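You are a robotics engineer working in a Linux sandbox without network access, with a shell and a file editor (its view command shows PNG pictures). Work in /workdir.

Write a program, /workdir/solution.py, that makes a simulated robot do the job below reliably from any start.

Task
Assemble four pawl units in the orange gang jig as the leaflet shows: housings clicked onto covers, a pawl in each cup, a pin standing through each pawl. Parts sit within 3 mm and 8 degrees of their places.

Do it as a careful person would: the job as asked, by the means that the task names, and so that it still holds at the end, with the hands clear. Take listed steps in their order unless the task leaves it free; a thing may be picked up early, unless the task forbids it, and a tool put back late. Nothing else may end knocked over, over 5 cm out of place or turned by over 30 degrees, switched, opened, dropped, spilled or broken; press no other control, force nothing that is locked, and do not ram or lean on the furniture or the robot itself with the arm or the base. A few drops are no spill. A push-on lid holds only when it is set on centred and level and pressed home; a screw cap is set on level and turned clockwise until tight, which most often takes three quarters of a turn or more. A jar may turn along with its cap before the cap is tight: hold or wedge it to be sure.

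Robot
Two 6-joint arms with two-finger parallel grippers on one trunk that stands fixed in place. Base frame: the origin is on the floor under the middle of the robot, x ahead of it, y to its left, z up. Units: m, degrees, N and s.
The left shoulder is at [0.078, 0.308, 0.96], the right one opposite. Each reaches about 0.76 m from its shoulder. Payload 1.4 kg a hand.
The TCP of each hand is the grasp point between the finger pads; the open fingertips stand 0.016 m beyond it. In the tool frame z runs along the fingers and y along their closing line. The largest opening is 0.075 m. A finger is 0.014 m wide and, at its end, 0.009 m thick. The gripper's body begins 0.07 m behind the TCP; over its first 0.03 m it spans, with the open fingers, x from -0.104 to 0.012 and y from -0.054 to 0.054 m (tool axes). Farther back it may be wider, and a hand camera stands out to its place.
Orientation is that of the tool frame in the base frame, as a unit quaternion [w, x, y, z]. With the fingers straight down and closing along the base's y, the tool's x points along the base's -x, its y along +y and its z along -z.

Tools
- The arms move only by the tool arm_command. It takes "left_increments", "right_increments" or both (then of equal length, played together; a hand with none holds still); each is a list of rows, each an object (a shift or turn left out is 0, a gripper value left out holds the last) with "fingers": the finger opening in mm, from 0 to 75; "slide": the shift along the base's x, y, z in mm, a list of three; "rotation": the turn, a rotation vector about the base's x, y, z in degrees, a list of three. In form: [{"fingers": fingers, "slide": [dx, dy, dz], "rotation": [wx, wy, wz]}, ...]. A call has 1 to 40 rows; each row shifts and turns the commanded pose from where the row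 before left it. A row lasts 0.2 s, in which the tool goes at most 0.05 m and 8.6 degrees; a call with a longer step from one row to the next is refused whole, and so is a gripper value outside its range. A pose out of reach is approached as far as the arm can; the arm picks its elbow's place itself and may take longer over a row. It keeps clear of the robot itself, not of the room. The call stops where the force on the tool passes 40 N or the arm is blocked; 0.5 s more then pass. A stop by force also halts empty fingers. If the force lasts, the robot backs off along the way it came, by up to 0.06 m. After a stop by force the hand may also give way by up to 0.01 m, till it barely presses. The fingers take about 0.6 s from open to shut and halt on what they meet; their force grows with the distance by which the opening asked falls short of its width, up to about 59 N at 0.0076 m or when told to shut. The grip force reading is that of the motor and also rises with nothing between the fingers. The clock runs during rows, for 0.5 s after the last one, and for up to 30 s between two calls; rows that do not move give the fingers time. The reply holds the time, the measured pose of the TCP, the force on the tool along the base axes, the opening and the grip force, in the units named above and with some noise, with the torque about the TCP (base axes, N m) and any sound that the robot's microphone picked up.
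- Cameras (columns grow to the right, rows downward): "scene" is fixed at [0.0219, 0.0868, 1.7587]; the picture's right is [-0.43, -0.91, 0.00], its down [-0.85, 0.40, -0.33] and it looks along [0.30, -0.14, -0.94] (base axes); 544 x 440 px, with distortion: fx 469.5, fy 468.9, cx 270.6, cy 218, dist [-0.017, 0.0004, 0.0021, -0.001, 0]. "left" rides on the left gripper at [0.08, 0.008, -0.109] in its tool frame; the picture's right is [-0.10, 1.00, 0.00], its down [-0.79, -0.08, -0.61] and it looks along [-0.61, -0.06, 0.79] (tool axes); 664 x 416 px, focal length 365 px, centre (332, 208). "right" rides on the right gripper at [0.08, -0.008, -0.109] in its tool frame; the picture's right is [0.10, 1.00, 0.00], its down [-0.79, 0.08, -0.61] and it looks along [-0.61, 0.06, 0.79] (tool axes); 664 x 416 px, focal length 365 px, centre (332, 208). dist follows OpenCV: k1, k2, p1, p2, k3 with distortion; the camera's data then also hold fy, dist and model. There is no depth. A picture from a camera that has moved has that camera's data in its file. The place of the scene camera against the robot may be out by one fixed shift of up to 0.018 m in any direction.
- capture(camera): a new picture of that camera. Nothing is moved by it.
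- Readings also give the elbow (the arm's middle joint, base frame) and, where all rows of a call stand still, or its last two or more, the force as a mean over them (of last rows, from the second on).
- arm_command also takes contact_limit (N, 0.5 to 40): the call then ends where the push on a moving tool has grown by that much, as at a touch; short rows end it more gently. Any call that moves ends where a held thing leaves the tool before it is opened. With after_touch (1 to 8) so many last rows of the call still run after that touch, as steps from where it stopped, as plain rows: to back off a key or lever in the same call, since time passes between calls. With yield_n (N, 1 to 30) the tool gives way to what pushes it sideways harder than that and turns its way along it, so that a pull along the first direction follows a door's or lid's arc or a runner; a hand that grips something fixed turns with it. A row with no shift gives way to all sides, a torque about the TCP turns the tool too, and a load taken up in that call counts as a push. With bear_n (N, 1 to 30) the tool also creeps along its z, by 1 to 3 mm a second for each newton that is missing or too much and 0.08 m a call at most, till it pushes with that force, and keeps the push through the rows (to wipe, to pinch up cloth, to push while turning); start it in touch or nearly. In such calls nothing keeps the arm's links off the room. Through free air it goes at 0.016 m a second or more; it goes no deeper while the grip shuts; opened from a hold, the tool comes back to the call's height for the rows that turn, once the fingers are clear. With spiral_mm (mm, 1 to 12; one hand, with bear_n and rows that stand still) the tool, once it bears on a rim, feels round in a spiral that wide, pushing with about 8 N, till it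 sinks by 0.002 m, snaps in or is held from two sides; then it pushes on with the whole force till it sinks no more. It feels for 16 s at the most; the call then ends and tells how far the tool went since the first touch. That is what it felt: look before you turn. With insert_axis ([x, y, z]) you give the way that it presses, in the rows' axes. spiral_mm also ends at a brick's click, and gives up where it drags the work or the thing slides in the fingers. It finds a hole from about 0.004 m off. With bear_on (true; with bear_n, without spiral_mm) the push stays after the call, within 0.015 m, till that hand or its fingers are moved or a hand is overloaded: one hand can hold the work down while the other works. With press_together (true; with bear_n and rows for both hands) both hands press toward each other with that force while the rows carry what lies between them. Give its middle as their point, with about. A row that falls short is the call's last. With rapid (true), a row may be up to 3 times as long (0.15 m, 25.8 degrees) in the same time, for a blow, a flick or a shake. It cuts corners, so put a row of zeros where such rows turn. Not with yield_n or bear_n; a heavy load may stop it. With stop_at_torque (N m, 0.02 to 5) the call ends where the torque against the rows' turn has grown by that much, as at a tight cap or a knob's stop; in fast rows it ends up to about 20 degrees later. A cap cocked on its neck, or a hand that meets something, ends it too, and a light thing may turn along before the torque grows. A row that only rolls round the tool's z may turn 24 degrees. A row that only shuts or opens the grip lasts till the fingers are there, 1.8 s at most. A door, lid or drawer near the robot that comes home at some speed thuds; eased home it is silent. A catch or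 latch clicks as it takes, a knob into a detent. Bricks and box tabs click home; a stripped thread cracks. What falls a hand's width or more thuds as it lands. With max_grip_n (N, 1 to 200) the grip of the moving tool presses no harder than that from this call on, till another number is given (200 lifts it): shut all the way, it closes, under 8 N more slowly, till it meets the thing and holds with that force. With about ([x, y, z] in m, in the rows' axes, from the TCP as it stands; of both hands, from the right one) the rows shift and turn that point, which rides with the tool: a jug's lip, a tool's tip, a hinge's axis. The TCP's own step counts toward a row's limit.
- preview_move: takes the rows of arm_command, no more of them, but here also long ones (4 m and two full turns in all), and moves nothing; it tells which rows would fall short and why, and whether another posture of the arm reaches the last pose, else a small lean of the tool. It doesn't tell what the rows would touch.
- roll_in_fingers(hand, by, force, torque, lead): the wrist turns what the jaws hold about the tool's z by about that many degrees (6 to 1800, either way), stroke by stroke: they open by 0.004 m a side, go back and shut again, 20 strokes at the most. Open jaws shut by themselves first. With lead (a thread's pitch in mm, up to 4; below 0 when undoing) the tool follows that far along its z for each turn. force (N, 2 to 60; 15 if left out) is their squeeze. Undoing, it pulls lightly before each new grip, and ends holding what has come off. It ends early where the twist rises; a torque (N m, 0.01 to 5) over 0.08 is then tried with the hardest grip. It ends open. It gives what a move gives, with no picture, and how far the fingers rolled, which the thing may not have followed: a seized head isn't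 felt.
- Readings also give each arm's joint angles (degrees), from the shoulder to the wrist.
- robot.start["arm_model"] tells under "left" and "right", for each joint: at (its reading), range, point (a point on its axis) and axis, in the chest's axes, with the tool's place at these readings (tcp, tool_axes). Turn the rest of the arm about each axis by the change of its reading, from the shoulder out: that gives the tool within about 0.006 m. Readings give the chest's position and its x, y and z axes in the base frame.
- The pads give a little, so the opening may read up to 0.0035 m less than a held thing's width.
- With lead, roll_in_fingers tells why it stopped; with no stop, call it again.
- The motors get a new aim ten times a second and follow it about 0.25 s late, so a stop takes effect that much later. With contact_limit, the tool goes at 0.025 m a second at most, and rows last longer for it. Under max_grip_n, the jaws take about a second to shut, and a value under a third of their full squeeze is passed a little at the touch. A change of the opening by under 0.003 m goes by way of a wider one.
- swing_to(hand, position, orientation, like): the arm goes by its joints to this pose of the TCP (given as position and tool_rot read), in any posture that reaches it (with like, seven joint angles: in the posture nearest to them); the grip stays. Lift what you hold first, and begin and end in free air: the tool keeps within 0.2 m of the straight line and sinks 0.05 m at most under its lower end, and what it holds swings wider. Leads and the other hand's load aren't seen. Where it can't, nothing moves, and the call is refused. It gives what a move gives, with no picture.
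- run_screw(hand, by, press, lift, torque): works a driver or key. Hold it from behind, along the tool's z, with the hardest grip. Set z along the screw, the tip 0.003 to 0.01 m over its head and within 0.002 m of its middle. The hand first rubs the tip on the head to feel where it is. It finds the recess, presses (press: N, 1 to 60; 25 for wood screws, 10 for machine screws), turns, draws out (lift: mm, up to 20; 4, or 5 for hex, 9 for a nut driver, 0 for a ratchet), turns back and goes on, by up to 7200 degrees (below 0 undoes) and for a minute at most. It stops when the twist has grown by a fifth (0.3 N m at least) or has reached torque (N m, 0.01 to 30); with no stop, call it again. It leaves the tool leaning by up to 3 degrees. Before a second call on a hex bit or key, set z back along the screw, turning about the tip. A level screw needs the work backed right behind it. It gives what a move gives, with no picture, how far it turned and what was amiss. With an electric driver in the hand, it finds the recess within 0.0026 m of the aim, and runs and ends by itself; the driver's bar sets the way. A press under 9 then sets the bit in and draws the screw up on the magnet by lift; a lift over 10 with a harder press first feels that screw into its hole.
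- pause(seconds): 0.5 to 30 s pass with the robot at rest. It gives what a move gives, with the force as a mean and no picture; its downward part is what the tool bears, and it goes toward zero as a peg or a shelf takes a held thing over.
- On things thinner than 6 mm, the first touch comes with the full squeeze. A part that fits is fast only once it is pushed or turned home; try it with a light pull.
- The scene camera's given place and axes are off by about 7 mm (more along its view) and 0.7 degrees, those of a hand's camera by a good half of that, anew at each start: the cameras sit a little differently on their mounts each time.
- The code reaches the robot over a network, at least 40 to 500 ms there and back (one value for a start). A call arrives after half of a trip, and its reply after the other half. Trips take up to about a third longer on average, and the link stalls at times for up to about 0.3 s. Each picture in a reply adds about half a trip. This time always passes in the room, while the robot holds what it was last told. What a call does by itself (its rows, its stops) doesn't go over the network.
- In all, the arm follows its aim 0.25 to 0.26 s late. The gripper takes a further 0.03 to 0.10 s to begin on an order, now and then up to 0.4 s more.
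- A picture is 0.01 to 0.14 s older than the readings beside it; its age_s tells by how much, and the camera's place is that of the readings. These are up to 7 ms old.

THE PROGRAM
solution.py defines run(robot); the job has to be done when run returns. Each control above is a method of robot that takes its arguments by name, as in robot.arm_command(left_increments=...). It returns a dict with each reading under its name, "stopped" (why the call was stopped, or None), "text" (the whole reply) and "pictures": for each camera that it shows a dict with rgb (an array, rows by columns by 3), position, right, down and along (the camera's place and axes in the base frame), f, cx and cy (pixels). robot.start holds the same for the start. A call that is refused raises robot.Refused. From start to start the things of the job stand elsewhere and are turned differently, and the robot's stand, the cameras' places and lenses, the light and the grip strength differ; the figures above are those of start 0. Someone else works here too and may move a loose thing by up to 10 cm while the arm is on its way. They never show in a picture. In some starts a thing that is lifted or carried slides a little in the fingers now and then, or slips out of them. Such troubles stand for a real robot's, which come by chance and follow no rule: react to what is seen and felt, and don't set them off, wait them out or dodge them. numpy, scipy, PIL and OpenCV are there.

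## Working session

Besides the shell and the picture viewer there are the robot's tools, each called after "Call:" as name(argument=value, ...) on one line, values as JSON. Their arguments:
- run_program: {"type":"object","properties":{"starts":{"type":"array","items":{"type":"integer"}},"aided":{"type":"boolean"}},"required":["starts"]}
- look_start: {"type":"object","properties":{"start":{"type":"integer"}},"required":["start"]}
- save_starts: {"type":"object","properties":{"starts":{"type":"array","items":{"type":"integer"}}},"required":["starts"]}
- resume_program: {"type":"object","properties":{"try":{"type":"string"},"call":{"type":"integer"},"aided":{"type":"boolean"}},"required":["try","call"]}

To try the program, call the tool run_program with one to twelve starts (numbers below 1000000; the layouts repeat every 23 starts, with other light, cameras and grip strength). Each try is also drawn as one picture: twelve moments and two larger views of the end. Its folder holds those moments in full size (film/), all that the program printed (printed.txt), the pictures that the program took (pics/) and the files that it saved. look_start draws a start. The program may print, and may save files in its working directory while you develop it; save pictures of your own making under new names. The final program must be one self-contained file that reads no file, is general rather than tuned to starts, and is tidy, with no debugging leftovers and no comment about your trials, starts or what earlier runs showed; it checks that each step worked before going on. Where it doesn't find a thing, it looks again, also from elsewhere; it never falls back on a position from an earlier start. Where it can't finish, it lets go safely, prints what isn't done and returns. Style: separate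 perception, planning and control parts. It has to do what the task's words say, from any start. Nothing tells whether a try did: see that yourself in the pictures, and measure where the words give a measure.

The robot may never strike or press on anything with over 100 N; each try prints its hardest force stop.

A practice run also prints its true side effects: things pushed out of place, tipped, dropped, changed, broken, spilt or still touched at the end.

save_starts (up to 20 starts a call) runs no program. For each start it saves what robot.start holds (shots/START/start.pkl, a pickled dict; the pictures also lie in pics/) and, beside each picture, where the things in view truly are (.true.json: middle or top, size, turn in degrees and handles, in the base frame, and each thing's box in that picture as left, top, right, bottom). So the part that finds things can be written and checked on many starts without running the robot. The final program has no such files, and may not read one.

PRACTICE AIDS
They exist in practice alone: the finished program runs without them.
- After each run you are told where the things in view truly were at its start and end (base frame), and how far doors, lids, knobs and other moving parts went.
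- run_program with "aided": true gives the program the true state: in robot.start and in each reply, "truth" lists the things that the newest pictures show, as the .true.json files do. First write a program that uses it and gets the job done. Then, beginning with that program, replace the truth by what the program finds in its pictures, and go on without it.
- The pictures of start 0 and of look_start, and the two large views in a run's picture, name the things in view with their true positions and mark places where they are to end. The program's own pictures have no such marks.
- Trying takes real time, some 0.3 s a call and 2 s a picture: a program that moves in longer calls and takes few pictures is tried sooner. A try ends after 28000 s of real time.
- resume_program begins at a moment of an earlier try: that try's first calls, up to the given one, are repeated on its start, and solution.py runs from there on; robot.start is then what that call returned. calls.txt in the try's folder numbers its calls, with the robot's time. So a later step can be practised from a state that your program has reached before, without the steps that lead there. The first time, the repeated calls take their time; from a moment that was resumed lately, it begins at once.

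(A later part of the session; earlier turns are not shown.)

```bash
cd /workdir && cat src/g_plan.py
```

```text
# ============================================================================
# Planning
# ============================================================================

FINGERTIP = 17.3
# The room that a finger takes up, as boxes (low corner, high corner) with y counted from its inner face.
FINGER_BOXES = (((-7, 0, 5.3), (7, 9, FINGERTIP)), ((-32.5, 0, -12.7), (8, 10.2, 5.3)), ((-74, 0, -60), (8, 26, -12.7)))
# The hand behind its fingers as rounded boxes (low corner, high corner, radius): palm, wrist, camera.
BULK = (((-104, -54, -100), (12, 54, -60), 3), ((-75, -25, -235), (-15, 25, -100), 30),
        ((20, -10, -122), (87, 10, -118), 26))
ROBOT_STAND = (178, 145)
DOWNWARD = np.diag([-1.0, 1, -1])
YAWS = turn(UP, np.arange(0, 360, 30) * DEG)
# Leans at which a part may be let go, and their costs. Up to 60 degrees a pawl falls onto its flat side.
LEANS = {0: 0, 12: 0.4, 24: 1.5, 34: 3, 44: 5, 52: 5, 59: 7, 100: 12, 115: 12, 180: 20}

Move = collections.namedtuple("Move", "side grasp goal direct")
Shove = collections.namedtuple("Shove", "side start end edge")


def hand_rotations(yaws, tilts):
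    """Tool axes with level pads; a positive tilt points the fingers away from the camera."""
    return turn(UP, np.multiply(yaws, DEG)) @ turn(LEFT, np.multiply(tilts, -DEG)) @ DOWNWARD


def box_distance(coordinates, low, high):
    return np.sqrt(sum(np.square(c - c.clip(a, b)) for c, a, b in zip(coordinates, low, high)))


def hand_distance(points, width, bulk=BULK):
    """Distance of points in the tool's axes from the fingers and the bulk behind them."""
    x, y, z = np.ascontiguousarray(np.moveaxis(points, -1, 0), np.float32)
    folded = x, np.abs(y) - np.float32(width / 2), z
    return functools.reduce(np.minimum, [box_distance(folded, low, high) for low, high in FINGER_BOXES]
                            + [box_distance((x, y, z), low, high) - radius for low, high, radius in bulk])


def hand_corners(width):
    """The hand's outermost points, each with a radius."""
    finger = np.vstack([grid(*zip(low, high), [0]) for low, high in FINGER_BOXES]) + (0, width / 2, 0, 0)
    table = np.vstack([finger, finger * (1, -1, 1, 1), *(grid(*zip(low, high), [r]) for low, high, r in BULK)])
    return table[:, :3], table[:, 3]


class Obstacles:
    """The bench, the wall on its right, the robot's own stand and the bodies that stand on the bench."""

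    def __init__(self, scene, ignore=()):
        self.bodies = [body for body in scene.standing() if body not in ignore]
        self.margins = [10 * (body.kind == "leaflet") for body in self.bodies]
        self.unseen_leaflet, self.wall = not scene.one("leaflet"), scene.bench()[0, 1] + 25

    def distances(self, points):
        """Distance of points from each body and, last, from the stand."""
        return [*(body.shape.distance(apply(inv(body.pose), points)) - margin
                  for body, margin in zip(self.bodies, self.margins)),
                np.linalg.norm(np.maximum(points[..., ::2] - ROBOT_STAND, 0), axis=-1)]

    def distance(self, points):
        return np.min(self.distances(points), axis=0)

    def clearance(self, tools, width, load=None):
        """How far the hand stays from everything at each pose, with the points of a load if given."""
        corners, radii = hand_corners(width)
        if load is not None:
            corners, radii = np.r_[corners, load], np.r_[radii, np.zeros(len(load))]
        corners = apply(tools, corners)
        to_bodies = self.distances(corners)
        distances = np.min([*to_bodies, corners[..., 2], corners[..., 1] - self.wall], axis=0)
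        if self.unseen_leaflet:
            distances = np.minimum(distances, np.maximum(550 - corners[..., 0], corners[..., 2] - 290))
        nearest = (distances - radii).min(1)
        for body, margin, to_body in zip(self.bodies, self.margins, to_bodies):
            close = (to_body - radii).min(1) < np.minimum(nearest, 15) + 30
            if close.any():
                points = apply(inv(tools[close]) @ body.pose, body.shape.skin)
                nearest[close] = np.minimum(nearest[close], hand_distance(points, width).min(1) - margin)
        return nearest


def grasp_family(kind, width, line, yaws, tilts, depths, shifts, purchase):
    """Grasps that pinch a part along a line of contact.

    For each way of holding the hand and each depth of the fingertips beyond the line's middle, it
    keeps the sideways shift that covers the most of the line without touching the rest of the part.
    """
    line, skin = np.linspace(*line, 15), shape_of(kind).skin
    for yaw, tilt, depth in grid(yaws, tilts, depths):
        rotation = hand_rotations(yaw, tilt)
        poses = pose(line[7], rotation) @ pose(grid(shifts, [0], [depth - FINGERTIP]))
        points = apply(inv(poses), skin[np.linalg.norm(skin - line[7], axis=1) < width / 2 + 40])
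        free = np.min([hand_distance(points, width + more, ()).min(1) for more in (1.2, 6, 12)], axis=0) > 0.5
        x, _, z = np.moveaxis(apply(inv(poses), line), -1, 0)
        inset = np.min([FINGERTIP - z, FINGER_BOXES[0][1][0] - np.abs(x)], axis=0)
        covered = free * ramp(inset, 0, 2).mean(1) * np.linalg.norm(line[-1] - line[0])
        best = np.argmax(covered - 0.01 * np.abs(shifts))
        if covered[best] > 0.35 * purchase:
            yield Grasp(poses[best], poses[best], width, line[7], 3 * max(0, 1 - covered[best] / purchase))


def corner_grasps(corner):
    """Grasps that pinch a corner of the pawl's plate flatwise, just clear of the hub."""
    for swing, shift, flip, roll in grid((-28, -14, 0, 14, 28), (-3.5, 0, 3.5), (1, -1), (0, 12, 24, 34)):
        outward = turn(UP, swing * DEG) @ unit(corner)
        purchase, sideways = corner @ outward - 4.8, np.cross(outward, UP)
        pinch = corner - purchase / 2 * outward + PAWL_PLATE / 2 * UP
        tool = pose((FINGERTIP - purchase / 2) * outward + shift * sideways,
                    np.c_[flip * sideways, flip * UP, -outward])
        yield Grasp(pose(pinch, turn(sideways, -roll * DEG)) @ tool, pose(pinch) @ tool, PAWL_PLATE, pinch,
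                    2 * (4.8 - purchase) + abs(shift) / 4 + (roll / 28) ** 2)


def rim_grasps(corner, shifts):
    """Grasps that take an overturned pawl across its plate, from a corner to the opposite edge."""
    middle, heading = 1.85 * unit(corner), angle_about(UP, LEFT, corner) / DEG
    return grasp_family("pawl", 15.4, (middle, middle + PAWL_PLATE * UP), (heading, heading + 180),
                        np.arange(132, 229, 8), (3, 4.5), shifts, 3)


@functools.cache
def grasps_of(kind):
    """All grasps of a kind of part, as one Grasp of arrays."""
    around, tilts, shifts = np.arange(0, 360, 15), np.arange(-32, 49, 8), np.arange(-8, 8.1, 1)
    if kind == "cover":
        rows = [*grasp_family(kind, 2 * BODY_RADIUS, ((0, 0, 12), (1, 0, 18)), (0, 180), tilts, (4, 6), shifts, 5.5),
                *(grasp._replace(cost=grasp.cost + 3) for grasp in grasp_family(
                    kind, 69.7, ((5.8, 0, 12), (5.8, 0, 17)), (90, 270), tilts, (5,), shifts, 4))]
    elif kind == "housing":
        rows = grasp_family(kind, 22.44, ((0, 0, 21), (0, 0, 34)), around, tilts, (3, 6), shifts, 11)
    elif kind == "pawl":
        rows = list(grasp_family(kind, 7.6, ((0, 0, 3.4), (0, 0, PAWL_HEIGHT)), around, np.arange(-56, 57, 8),
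                                 (-0.3, 0.8, 1.8), shifts, 3.5))
        for corner in np.array(PAWL_CORNERS):
            rows += [*corner_grasps(corner), *rim_grasps(corner, shifts)]
    else:
        head = (0, 0, PIN_LENGTH - 2), (0, 0, PIN_LENGTH)
        rows = [grasp._replace(cost=grasp.cost + (tilt / 20) ** 2) for tilt in range(-8, 33, 8)
                for grasp in grasp_family(kind, 4.92, head, around, [tilt], [4.5], shifts, 2)]
    return Grasp(*map(np.array, zip(*rows)))


def approach_width(width):
    return min(75, width + (8 if width < 10 else 16))


def release_width(width):
    return min(75, width + (3.6 if width < 4 else 6 if width < 10 else 9))


def reach_costs(rig, tools):
    """What it costs to work at tool poses; infinite where the arm cannot, or cannot lift from there.

    A leaning hand, a joint near its limit, an arm across the trunk and a stretched elbow each add to it.
    """
    costs = np.full(tools.shape[:-2], np.inf)
    upright = (tools[..., 2, 2] < -0.6) & (rig.outward * tools[..., 1, 3] > -200)
    low, high = (rig.rough_postures(raised(tools[upright], lift)) for lift in (0, 60))
    slack = np.minimum(rig.chain.slack(low), rig.chain.slack(high))
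    lean = np.arccos(np.clip(-tools[upright][:, 2, 2], -1, 1)) / DEG
    crossing = low[:, 0] / DEG
    strains = np.maximum([lean / 28, (11 - slack) / 5, (crossing - 58) / 6, (50 - low[:, 2] / DEG) / 20], 0)
    costs[upright] = np.where(slack > 2.5, np.square(strains).sum(0), np.inf)
    return costs


def shun_costs(side, tools, shunned):
    """The cost of tool poses that are like earlier ones, given as (side, pose), from which nothing came."""
    costs = np.zeros(len(tools))
    for other, tool in shunned:
        offsets = inv(tool) @ tools
        costs += 2.5 * (other == side) * (np.linalg.norm(offsets[:, :3, 3], axis=1) < 15) \
            * (np.linalg.norm(rotvec(offsets), axis=1) < 12 * DEG)
    return costs


class Router:
    """Finds the cheapest way to bring a part to one of some goals, at once or by way of a set-down."""

    SET_DOWN = 4.0

    def __init__(self, scene, part, start, goals, goal_costs, stages=(), shunned=()):
        threaded = [pin for pin in scene.all("pin") if part.kind == "pawl" and apart(pin.pose, part.pose)[0] < 8]
        self.rigs, self.obstacles = scene.rigs, Obstacles(scene, [part, *threaded])
        self.grasps = grasps_of(part.kind)
        self.count, self.goal_costs = len(self.grasps.pose), np.reshape(goal_costs, (-1, 1))
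        self.places = np.array([start, *goals, *stages])
        self.goals, self.stages = slice(1, 1 + len(goals)), slice(1 + len(goals), None)
        self.costs = np.full((len(self.places), len(SIDES) * self.count), np.inf)
        self.checked = np.zeros((len(self.places), self.count), bool)
        self.own = np.tile(self.grasps.cost, len(SIDES))
        tools = start @ self.grasps.pose
        self.costs[0] = np.hstack([reach_costs(self.rigs[side], tools) + shun_costs(side, tools, shunned)
                                   for side in SIDES])
        self._estimate(self.goals)

    def _estimate(self, rows):
        tools = self.places[rows, None] @ self.grasps.settled
        self.costs[rows] = np.hstack([reach_costs(self.rigs[side], tools) for side in SIDES])

    def _check(self, place, ranking):
        """Adds the cost of tight clearance to the likeliest grasps at a place that are still unchecked."""
        ranking = np.where(self.checked[place], np.inf, ranking.reshape(len(SIDES), -1).min(0))
        batch = np.argsort(ranking)[:12]
        for width in set(self.grasps.width[batch]):
            chosen = batch[np.isfinite(ranking[batch]) & (self.grasps.width[batch] == width)]
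            if len(chosen):
                tools = self.places[place] @ (self.grasps.settled if place else self.grasps.pose)[chosen]
                opened = approach_width(width) if place == 0 else release_width(width)
                room = np.array([self.obstacles.clearance(raised(tools, lift), opening) for lift, opening
                                 in ((0, width), (0, opened), (4, opened), (10, opened), (22, opened))])
                self.costs[place].reshape(len(SIDES), -1)[:, chosen] += \
                    np.where(room > 0.3, 1.2 * np.exp(-np.maximum(room, 0) / 1.5), np.inf).sum(0)
                self.checked[place, chosen] = True

    def _legs(self, staged):
        """The cheapest route by the present estimates: its cost, and its legs as (from, to, option)."""
        picking, placing = self.costs[0] + self.own, self.costs[self.goals] + self.goal_costs
        goal, option = np.unravel_index(np.argmin(picking + placing), placing.shape)
        best = picking[option] + placing[goal, option], [(0, 1 + goal, option)]
        if staged:
            there, onward = picking + self.costs[self.stages], self.costs[self.stages] + self.own + placing.min(0)
            distances = np.linalg.norm(self.places[self.stages, None, :3, 3] - self.places[:2, :3, 3], axis=2)
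            nearer = distances[:, 1] < np.linalg.norm((self.places[0] - self.places[1])[:3, 3]) - 30
            totals = there.min(1) + distances.sum(1) / 400 \
                + np.minimum(onward.min(1), np.where(nearer, 50 + distances[:, 1] / 20, np.inf))
            stage = np.argmin(totals)
            if totals[stage] + self.SET_DOWN < best[0]:
                place, option = self.stages.start + stage, onward[stage].argmin()
                legs = [(0, place, there[stage].argmin()), (place, 1 + placing[:, option].argmin(), option)]
                best = totals[stage] + self.SET_DOWN, legs[:1 + np.isfinite(onward[stage].min())]
        return best

    def _search(self, staged):
        for _ in range(400):
            cost, legs = self._legs(staged)
            unchecked = [(place, start, end) for start, end, option in legs for place in (start, end)
                         if not self.checked[place, option % self.count]]
            if not np.isfinite(cost) or not unchecked:
                return cost, legs
            place, start, end = unchecked[0]
            self._check(place, self.costs[start] + self.costs[end] + self.own)
        return np.inf, []

    def first_move(self):
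        """The route's first move, which is `direct` if it ends on a goal; None if there is no way."""
        cost, legs = self._search(False)
        if cost > self.SET_DOWN + 2 and len(self.places) > self.stages.start:
            self._estimate(self.stages)
            cost, legs = self._search(True)
        if not np.isfinite(cost):
            return None
        _, end, option = legs[0]
        side, grasp = divmod(option, self.count)
        return Move(SIDES[side], Grasp(*(field[grasp] for field in self.grasps)), self.places[end], end < self.goals.stop)


def free_spots(scene, part, count):
    """Bare places on the bench, spread evenly."""
    (near, right), (_, left) = scene.bench()
    spots = grid(np.arange(near + 65, 620, 12), np.arange(right + 150, left - 150, 12), [9])
    room = Obstacles(scene, [part]).distance(spots) - part.shape.radius
    merit, chosen = np.where(room > 6, np.minimum(room, 45), 0), []
    while merit.any() and len(chosen) < count:
        chosen.append(spots[np.argmax(merit - spots[:, 0] / 30 - 1e3 * (merit == 0))] * (1, 1, 0))
        merit[np.linalg.norm(spots[:, :2] - chosen[-1][:2], axis=1) < 55] = 0
    return np.reshape(chosen, (-1, 3))


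def resting_poses(part, spots, rotations):
    """The part turned in each way, with its middle over each spot and its lowest point on the table."""
    frames = pose(rotation=rotations)
    middles = apply(frames, part.shape.middle[None])[:, 0]
    middles[:, 2] = np.minimum(apply(frames, part.shape.corners)[..., 2].min(1), 0)
    return pose(spots[:, None] - middles, rotations).reshape(-1, 4, 4)


def spare_places(scene, part):
    """Where a part can be left upright for a while: a pin in the rack, the others on the bare table."""
    if part.kind != "pin":
        return resting_poses(part, free_spots(scene, part, 14), YAWS)
    feet = apply(scene.one("rack").pose, grid([0], SLOTS, [RACK_FLOOR]))
    feet = feet[Obstacles(scene, [part]).distance(feet + (PIN_LENGTH - 2) * UP) > 4]
    return pose(feet[:, None], YAWS).reshape(-1, 4, 4)


def leaning_places(scene, part, near, tops, most):
    """Poses and their costs in which a part can be let go over the bare table near a point.

    They lean by up to `most` degrees, such that one of the part's own directions `tops` comes toward upright.
    """
    spots = free_spots(scene, part, 14)
    spots = spots[np.argsort(np.linalg.norm(spots - near, axis=1) + spots[:, 0])[:4]]
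    leans, drops = [lean for lean in LEANS if lean <= most], np.array([0, 2.5])
    rotations = YAWS[:, None, None] @ [turn(unit(np.cross(top, UP)), np.multiply(leans, DEG)) for top in tops]
    places = raised(resting_poses(part, spots, rotations.reshape(-1, 3, 3))[:, None], drops).reshape(-1, 4, 4)
    return places, np.resize(np.add.outer([LEANS[lean] for lean in leans], 1.5 * drops), len(places))


def plan_move(scene, part, goals, goal_costs, shunned):
    """The next move toward a goal. A tipped part, other than a pin, is first stood up on the bare table."""
    tilt = tilt_of(part.pose)
    if tilt < 12 or part.kind == "pin":
        return Router(scene, part, part.pose, goals, goal_costs, spare_places(scene, part), shunned).first_move()
    tops = [part.pose[2, :3]] if tilt < 150 else [LEFT, -LEFT]
    places, costs = leaning_places(scene, part, part.middle, tops, tilt + 8 if part.small else 12)
    move = Router(scene, part, part.pose, places, costs, (), shunned).first_move()
    return move and move._replace(direct=False)


def plan_shove(scene, pawl, shunned, swerves=(-18, 0, 18), depth=3.2):
    """A stroke of the shut fingers that meets a pawl `depth` under its top; None if there is no room for one.

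    With no swerve it runs toward the flat side, onto which it tips a lying pawl. The hand leans
    into the stroke, so that the hub can rise behind the fingers' leading edge.
    """
    corners, obstacles = apply(pawl.pose, pawl.shape.corners), Obstacles(scene, [pawl])
    top = corners[corners[:, 2] > corners[:, 2].max() - 1].mean(0)
    heading = np.arctan2(-pawl.pose[1, 2], -pawl.pose[0, 2]) / DEG
    options = []
    for swerve, lean, face in grid(swerves, (16, 22, 28), (90, 180, 270)):
        way, upright = turn(UP, (heading + swerve) * DEG) @ AHEAD, hand_rotations(heading + swerve + face, 0)
        edge = way @ upright * FINGER_BOXES[0][1] + FINGERTIP * UP
        stroke = top - depth * UP + np.outer(np.linspace(-9, 15, 5), way)
        tools = pose(stroke, turn(np.cross(UP, way), lean * DEG) @ upright) @ pose(-edge)
        landing = (top + np.outer((7, 12, 17), way)) * (1, 1, 0) + (corners[:, 2].min() + 6) * UP
        if obstacles.distance(landing).min() > 4:
            for side, rig in scene.rigs.items():
                cost = reach_costs(rig, tools).max() + shun_costs(side, tools[:1], shunned)[0]
                options.append((cost + abs(swerve) / 20 + (28 - lean) / 5, side, tools, edge))
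    for cost, side, tools, edge in sorted(options, key=lambda option: option[0]):
        if np.isfinite(cost) and obstacles.clearance(np.r_[tools, raised(tools[::4], 20)], 0).min() > 1:
            return Shove(side, tools[0], tools[-1], edge)
    return None


def tool_for(rig, place):
    """The tool pose at which the hand has its load at a place, or at each of many."""
    return place @ inv(rig.held.pose) @ rig.hand.pose


def load_pose(rig):
    return rig.camera() @ rig.held.pose


def foot_of(rig):
    """The origin of what the hand holds, in the tool's axes."""
    return (inv(rig.hand.pose) @ rig.held.pose)[:3, 3]


def stroke_after(place):
    """How the open fingers go sideways to lay a pawl flat that they have let go in a steep pose."""
    return -16 * unit(place[:3, 2] * (1, 1, 0)) * (40 < tilt_of(place) < 80)


def plan_release(scene, rig, places, costs):
    """The number of the cheapest place at which the hand can leave its load as it lies; None if there is none."""
    tools, obstacles = tool_for(rig, places), Obstacles(scene)
    costs = costs + reach_costs(rig, tools)
    for index in np.argsort(costs)[:min(150, np.isfinite(costs).sum())]:
        way = pose([np.zeros(3), *(stroke_after(places[index]) + np.outer((0, 8, 22), UP))]) @ tools[index]
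        if obstacles.clearance(way, release_width(rig.grasp.width - 0.8)).min() > 0:
            return index
    return None


def plan_set_down(scene, rig, wanted):
    """Where the hand can leave its load for a while: at the wanted place or else a spare one; None if nowhere."""
    def choices():
        if wanted is not None:
            yield wanted[None], 0
        here, places = rig.tool()[:3, 3], spare_places(scene, rig.held)
        yield places, np.linalg.norm(places[:, :3, 3] - here, axis=1) / 100
        yield leaning_places(scene, rig.held, here, [-tool_for(rig, np.eye(4))[:3, 2]], 180)

    for places, costs in choices():
        index = plan_release(scene, rig, places, costs)
        if index is not None:
            return places[index]
    return None


def drawn_back(rig, tool, retreats, lifts):
    """Poses over a tool pose, each drawn back toward the arm's shoulder; only those that the arm reaches."""
    back = unit((rig.chain.points[0] - tool[:3, 3]) * (1, 1, 0))
    tools = rig.within_limits(pose(np.outer(retreats, back)) @ raised(tool, lifts))
    return tools[rig.chain.slack(rig.rough_postures(tools)) > 1]


def way_points(rig, tool):
    retreats, heights = grid((0, 40, 110), (90, 115, 150, 200)).T
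    return drawn_back(rig, tool, retreats, np.maximum(heights - tool[2, 3], 0))


def plan_transit(scene, rig, goal):
    """Tool poses by way of which the hand gets to a goal, lifting as little as is safe; None if there are none."""
    obstacles, start = Obstacles(scene), rig.tool()
    load = apply(inv(rig.hand.pose) @ rig.held.pose, thinned(rig.held.shape.skin, 8)) if rig.held else None
    ends = obstacles.clearance(np.array([start, goal]), rig.width, load)

    def are_clear(tools):
        distances = np.linalg.norm(tools[:, None, :3, 3] - [start[:3, 3], goal[:3, 3]], axis=2)
        return obstacles.clearance(tools, rig.width, load) >= np.minimum(12, (ends - 1 + 0.15 * distances).min(1))

    @functools.cache
    def is_open(first, second):
        return are_clear(rig.rough_tools(np.linspace(postures[first], postures[second], 13))).all()

    vias = np.array([*way_points(rig, start), *way_points(rig, goal), pose((330, 180 * rig.outward, 240), DOWNWARD)])
    tools = np.array([start, goal, *vias[are_clear(vias)]])
    postures, steps, low = rig.rough_postures(tools), tools[:, None, :3, 3] - tools[:, :3, 3], tools[:, 2, 3] < 82
    lengths = 30 + np.linalg.norm(steps, axis=2) + 50 * np.linalg.norm(postures[:, None] - postures, axis=2)
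    lengths[(low[:, None] | low) & (np.linalg.norm(steps[..., :2], axis=2) > 42)] = np.inf
    while rig.chain.slack(postures[1]) > 1:
        previous, route = dijkstra(lengths, indices=0, return_predecessors=True)[1], [1]
        if previous[1] < 0:
            break
        while route[0]:
            route.insert(0, previous[route[0]])
        blocked = next((leg for leg in zip(route, route[1:]) if not is_open(*leg)), None)
        if blocked is None:
            return tools[route[1:]]
        lengths[blocked] = np.inf
    return None


def parking_pose(scene, rig):
    """A high pose on the arm's own side."""
    return pose((270, np.clip(450 * rig.outward, *(scene.bench()[:, 1] + (125, -100))), 240), DOWNWARD)


def plan_view(scene, rig, target, distance, yaw=0, tilt=0, avoid=()):
    """The cost and the tool pose of a view of a point, as near as may be to a wanted yaw and tilt.

    The point shows just above the fingertips. Directions near those in `avoid` cost more.
    """
    options = grid(np.arange(-150, 151, 15), np.arange(-30, 41, 10), distance * np.array([1, 1.15, 1.35, 1.7]))
    rotations = hand_rotations(options[:, 0], options[:, 1])
    camera = inv(rig.hand.pose)
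    sight = rotations @ camera[:3, :3] @ unit((0, -0.29, 1))
    tools = pose(target - options[:, 2:] * sight - rotations @ camera[:3, 3], rotations)
    slack = rig.chain.slack(rig.rough_postures(tools))
    costs = ((options[:, 0] - yaw) / 40) ** 2 + ((options[:, 1] - tilt) / 20) ** 2 \
        + 6 * (options[:, 2] / distance - 1) + (np.maximum(10 - slack, 0) / 5) ** 2
    for direction in avoid:
        costs += 6 * ramp(sight @ direction, np.cos(28 * DEG), 1)
    costs[slack < 3] = np.inf
    obstacles = Obstacles(scene)
    for batch in np.array_split(np.argsort(costs)[:np.isfinite(costs).sum()], 30):
        if len(batch):
            rays = target - np.linspace(25, 120, 20)[:, None] * sight[batch, None]
            room = np.min([obstacles.clearance(tools[batch], width) for width in (rig.width, 40, 75)], axis=0)
            good = (room > 14) & (obstacles.distance(rays).min(1) > 4)
            if good.any():
                return costs[batch[good][0]], tools[batch[good][0]]
    return np.inf, None
```

```bash
cd /workdir && cat src/h_arm.py src/i_job.py
```

```text
# ============================================================================
# Control
# ============================================================================

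class Trouble(Exception):
    """A step did not work out; the job goes on from what is seen next."""


class Lag:
    """How far the joints rest behind their command.

    Its terms are an offset of the commanded pose as it is reckoned here, each joint's friction, and
    the friction's growth with load. The robot scatters each call's command anew.
    """

    SCATTER = spread(0.55, 0.13)

    def __init__(self, chain):
        self.chain = chain
        self.terms = np.r_[np.zeros(6), 0.16, 0.18, 0.22, 0.22, 0.25, 0.2, 0, 0.024, np.zeros(4)] * DEG
        self.cov = np.diag(np.repeat([0, 0.06 * DEG, 0.008 * DEG], 6) ** 2)
        self.doubt(0.2, 0.05)

    def doubt(self, shift, angle):
        self.cov[:6, :6] += spread(shift, angle)

    def causes(self, joints, directions):
        return np.c_[np.linalg.inv(self.chain.jacobian(joints)), np.diag(directions),
                     np.diag(directions * np.abs(self.chain.loads(joints)))]

    def predict(self, joints, directions):
        """The lag of joints that have moved in the given directions; with none, the middle of their friction."""
        return self.causes(joints, directions) @ self.terms

    def learn(self, joints, steps, lags):
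        """Takes in the lags of the joints that have clearly moved."""
        moved = np.abs(steps) > 0.5 * DEG
        causes = self.causes(joints, np.sign(steps))[moved]
        noise = causes[:, :6] @ self.SCATTER @ causes[:, :6].T + (0.08 * DEG) ** 2 * np.eye(len(causes))
        gain = self.cov @ causes.T @ np.linalg.inv(causes @ self.cov @ causes.T + noise)
        self.terms += gain @ np.clip(lags[moved] - causes @ self.terms, -DEG, DEG)
        self.cov -= gain @ causes @ self.cov
        self.doubt(0.03, 0.01)


class Arm:
    """Moves one hand to true poses, making up for the soft joints."""

    SHOULDER, WRIST = 1, [3, 4]

    def __init__(self, robot, scene, side):
        self.robot, self.scene, self.side, self.rig = robot, scene, side, scene.rigs[side]
        self.aim = self.sent = tool_pose(robot.start, side)
        self.lag, self.parked, self.snaps, self.gripped = Lag(self.rig.chain), False, 0, 0.0

    def command(self, rows, **options):
        try:
            reply = self.robot.arm_command(**{self.side + "_increments": rows}, **options)
        except self.robot.Refused as refusal:
            self.aim = self.sent
            raise Trouble("a move was refused: %s" % refusal) from refusal
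        self.sent = self.aim
        self.rig.read(reply)
        self.snaps += "snap" in reply["text"]
        if reply["stopped"] or "out of reach" in reply["text"]:
            self.aim = self.sent = tool_pose(reply, self.side)
            self.lag.doubt(3, 0.5)
            raise Trouble("the arm was stopped: %s" % (reply["stopped"] or "out of reach"))
        return reply

    def lost_hold(self):
        return self.rig.width < max(self.gripped - 2.5, 0.9)

    def look(self):
        return self.scene.observe(self.side, self.robot.capture(camera=self.side)["pictures"][self.side])

    def aim_for(self, joints, directions):
        return self.rig.chain.forward(joints + self.lag.predict(joints, directions))

    def nudge(self, steps, rows=(), **options):
        """Moves some joints a little, and leaves the others in the middle of their friction."""
        self.command(self.rows_to(self.aim_for(self.rig.joints + steps, np.sign(steps))) + list(rows), **options)

    def fingers(self, width, **options):
        self.nudge(np.zeros(6), [{"fingers": float(width)}], **options)

    def path(self, end, straight, pace):
        """Postures from here to `end` that start and stop gently, at most `pace` millimetres apart."""
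        chain, start = self.rig.chain, self.rig.joints
        first, last = chain.forward(start), chain.forward(end)
        for count in itertools.count(3):
            shares = np.sin(np.linspace(0, np.pi / 2, count + 1))[:, None] ** 2
            postures = start + shares * (end - start)
            if straight:
                turns = Rotation.from_rotvec(shares * rotvec(inv(first) @ last)).as_matrix()
                line = chain.inverse(pose(first[:3, 3] + shares * (last - first)[:3, 3], first[:3, :3] @ turns))
                postures += np.nan_to_num(line - line[0] - shares * (line[-1] - line[0]))
            tools = chain.forward(postures)
            steps = inv(tools[:-1]) @ tools[1:]
            if np.linalg.norm(steps[:, :3, 3], axis=1).max() < pace \
                    and np.linalg.norm(rotvec(steps), axis=1).max() < min(7.2, pace / 3) * DEG:
                return postures[1:]

    def move(self, tool, straight=True, pace=15, touching=False):
        """Goes to a pose. A move that may end `touching` something tells nothing of the joints' lag."""
        chain, start, end = self.rig.chain, self.rig.joints, self.rig.posture(tool)
        if not chain.slack(end) > 0.5:
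            raise Trouble("a pose is out of reach")
        directions = np.sign(end - start) * (np.abs(end - start) > 0.04 * DEG)
        rows = [row for posture in self.path(end, straight, pace)
                for row in self.rows_to(self.aim_for(posture, directions))]
        commanded, self.parked = end + self.lag.predict(end, directions), False
        for first in range(0, len(rows), 39):
            reply = self.command(rows[first:first + 39] + [{}])
        if not touching:
            self.lag.learn(end, end - start, commanded - self.rig.joints)
        return reply

    def rows_to(self, aim):
        """Rows that take the commanded pose to a new one, in the robot's own smallest steps."""
        slide, rotation = (aim - self.aim)[:3, 3], rotvec(aim @ inv(self.aim)) / DEG
        count = int(max(np.linalg.norm(slide) / 49, np.linalg.norm(rotation) / 8.5)) + 1
        slide, rotation = np.round(slide / count, 1), np.round(rotation / count, 2)
        self.aim = pose(self.aim[:3, 3] + count * slide, rot(count * rotation * DEG) @ self.aim[:3, :3])
        return [{"slide": slide.tolist(), "rotation": rotation.tolist()} for _ in range(count)]

    def shift(self, offset, rows=1):
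        """Shifts the commanded pose as it stands, so that each joint keeps its lag."""
        self.command([row for _ in range(rows) for row in self.rows_to(pose(offset / rows) @ self.aim)])

    def levers(self, point):
        """How far a point of the tool shifts with each joint."""
        return self.rig.chain.jacobian(self.rig.links(self.rig.joints), point)[:3]

    def centre(self, target, point, across):
        """Turns the wrist till the shoulder alone would swing a point of the tool within `across` of a target."""
        tries = 0
        for _ in range(12):
            levers, miss = self.levers(point), target - apply(self.rig.tool(), point)
            wrist = np.linalg.solve(levers[:, [self.SHOULDER, *self.WRIST]], miss)[1:]
            offs = np.abs(wrist) * np.linalg.norm(levers[:, self.WRIST], axis=0)
            if np.linalg.norm(offs) < across or tries > 5:
                break
            steps, before = np.zeros(6), self.rig.joints
            steps[self.WRIST] = (offs > 0.6 * across) * (0.7 * wrist + 0.05 * DEG * tries * np.sign(wrist))
            self.nudge(steps)
            tries = 0 if (self.rig.joints - before) @ unit(steps) > 0.06 * DEG else tries + 1

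    def swing(self, level, point, along):
        """Moves the shoulder alone till a point of the tool is within `along` of a level.

        Returns whether it got there; where something holds it up, it stays in light touch with that.
        """
        lead = 0.0
        for _ in range(14):
            miss = level - apply(self.rig.tool(), point)[2]
            if abs(miss) < along or lead > 3.5:
                break
            self.nudge(np.eye(6)[self.SHOULDER] * (0.6 * miss + lead * np.sign(miss)) / self.levers(point)[2, self.SHOULDER])
            left = level - apply(self.rig.tool(), point)[2]
            lead = 0.0 if abs(left - miss) > 0.7 else lead + 0.25 + lead / 2
        return lead <= 3.5

    def creep(self, tool, point, across, along):
        """Brings a point of the tool to within `across` and `along` the vertical of where a pose has it.

        Each joint's friction makes a short move by all of them stray, so wrist and shoulder take
        turns. Returns whether nothing held the hand up.
        """
        target, centred = apply(tool, point), False
        for _ in range(10):
            height = apply(self.rig.tool(), point)[2] - target[2]
            if abs(height) < along + 0.3 * centred:
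                if centred:
                    break
                self.centre(target + height * UP, point, across)
                centred = True
            else:
                drop = height / np.ceil(abs(height) / 3.5)
                if not centred:
                    self.centre(target + (height - drop / 2) * UP, point, max(across, 0.8))
                if not self.swing(target[2] + height - drop, point, along if drop == height else 1.5):
                    return False
        return True

    def travel(self, tool, fingers=None):
        """Goes to a pose over and around whatever is in the way."""
        tools = plan_transit(self.scene, self.rig, tool)
        if tools is None:
            raise Trouble("no clear way was found")
        for waypoint in tools:
            far = np.linalg.norm((waypoint - self.rig.tool())[:2, 3]) > 10 or apart(waypoint, self.rig.tool())[1] > 5
            self.move(waypoint, not far, 42 if far else 25)
        if fingers is not None and abs(fingers - self.rig.width) > 1:
            self.fingers(fingers)

    def park(self):
        if not self.parked:
            self.travel(parking_pose(self.scene, self.rig))
            self.parked = True


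class Lookout:
    """Takes the cameras to where they are needed, and finds things."""

    # The hand's yaw and tilt for a series of pictures from different directions.
    ANGLES = ((0, -10), (50, 10), (-50, 10), (0, 25), (85, -5), (-85, -5), (25, 0))

    def __init__(self, robot):
        self.scene = Scene(robot.start)
        self.arms = {side: Arm(robot, self.scene, side) for side in SIDES}
        self.leads, self.rounds = collections.defaultdict(list), 0

    def use(self, side):
        """An arm, once the other one is out of its way."""
        for other in self.arms.values():
            if other.side != side:
                other.park()
        return self.arms[side]

    def view(self, target, distance, **wishes):
        """A picture of a point, by whichever arm can take it best; None if neither can."""
        plans = {side: plan_view(self.scene, rig, target, distance, **wishes) for side, rig in self.scene.rigs.items()}
        side = min(plans, key=lambda side: plans[side][0] + 3 * self.arms[side].parked
                   - self.scene.rigs[side].outward * target[1] / 100)
        return self.view_from(side, plans[side][1])

    def view_from(self, side, tool):
        if tool is None:
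            return None
        arm = self.use(side)
        if plan_transit(self.scene, arm.rig, tool) is None:
            return None
        arm.travel(tool, fingers=75)
        return arm.look()

    def close_views(self, target, distance, count, first=0):
        """Pictures of a point from several directions."""
        views = []
        for yaw, tilt in np.roll(self.ANGLES, -first, 0)[:count]:
            seen_along = [unit(target - view.pose[:3, 3]) for view in views]
            views += filter(None, [self.view(target, distance, yaw=yaw, tilt=tilt, avoid=seen_along)])
        return views

    def lacks(self, *kinds):
        return any(len(self.scene.all(kind)) < (len(STATIONS) if kind in PARTS else 1) for kind in kinds)

    def sweep(self, places, distance, yaw=0, kinds=None):
        """Looks at places (x, y to the arm's own side) with each arm; given kinds, only while one is lacking."""
        for side, rig in self.scene.rigs.items():
            for x, y in places:
                if kinds is None or self.lacks(*kinds):
                    target = np.array([x, rig.outward * y, 0])
                    view = self.view_from(side, plan_view(self.scene, rig, target, distance, rig.outward * yaw)[1])
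                    if view:
                        discover(self.scene, view)

    def survey(self):
        """Finds the fixtures, covers and housings, and notes where the small parts should be."""
        scene = self.scene
        for arm in self.arms.values():
            discover(scene, arm.look())
        self.sweep(((340, 380), (340, 60), (480, 120), (500, 380), (660, 330), (660, 60)), 340)
        if not scene.one("leaflet"):
            discover_leaflet(scene, scene.views)
        self.search_bench("jig", "strip", "rack", "cover", "housing")
        if self.lacks("jig", "strip", "rack"):
            raise Trouble("the jig, the pawls' strip or the pins' rack was not found")
        self.leads["pawl"] = [apply(scene.one("strip").pose, (-5, y, 10)) for y in (-40, 40)]
        for y in SLOTS:
            scene.put_on(Body("pin", None), scene.one("rack"), flat_pose(0, y, RACK_FLOOR), spread(0.3, (1.5, 1.5, 0)))

    def search_bench(self, *kinds):
        for yaw in (-40, 40):
            self.sweep(grid((300, 450, 600, 740), (0, 220, 440)), 280, yaw + 15 * (self.rounds % 3), kinds)

    def search_around(self, kind, place):
        if kind == "pawl":
            discover_pawls(self.scene, self.close_views(place, 185, 3, self.rounds), place, 110)
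        elif kind == "pin":
            discover_pins(self.scene, self.close_views(place, 185, 2, self.rounds))
        else:
            for yaw, tilt in np.roll(self.ANGLES, -self.rounds, 0)[:3]:
                view = self.lacks(kind) and self.view(place * (1, 1, 0), 300, yaw=yaw, tilt=tilt)
                if view:
                    discover(self.scene, view)

    def search(self, kind, widely):
        """Looks for the unknown parts of a kind where they were last seen or should be, or else all over."""
        leads, self.leads[kind] = self.leads[kind], []
        for place in leads:
            if self.lacks(kind):
                self.search_around(kind, place)
        if not (widely and self.lacks(kind)):
            return
        self.rounds += 1
        if kind == "pawl":
            strip, jig = self.scene.one("strip"), self.scene.one("jig")
            places = [*grid(range(290, 720, 140), range(-420, 600, 140), [10]), jig.pose[:3, 3] + 26 * UP]
            places.sort(key=lambda place: np.linalg.norm(place - [strip.middle, *leads][-1]))
            for place in [*leads, *apply(strip.pose, grid([0], SLOTS, [10])), *places]:
                if self.lacks(kind):
                    self.search_around(kind, place)
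        elif kind == "pin":
            for place in apply(self.scene.one("rack").pose, grid([0], SLOTS, [20])):
                if self.lacks(kind):
                    self.search_around(kind, place)
        else:
            self.search_bench(kind)

    def lose(self, part):
        """Forgets a part, and notes where to look for it."""
        self.leads[part.kind].append(part.middle if part.middle[2] < 70 else part.middle * (1, 1, 0) + 10 * UP)
        self.scene.forget(part)

    def check_doubts(self):
        """Has a good look at each loose part that the latest pictures did not show where it was."""
        for part in [part for part in self.scene.standing() if part.loose and part.misses > 1]:
            views = self.close_views(part.middle, 185 if part.small else 260, 2)
            if views and not any(view.scores.get(part, (0, 0))[0] > part.least_share + 0.1 for view in views):
                self.lose(part)
            part.misses = 0
```

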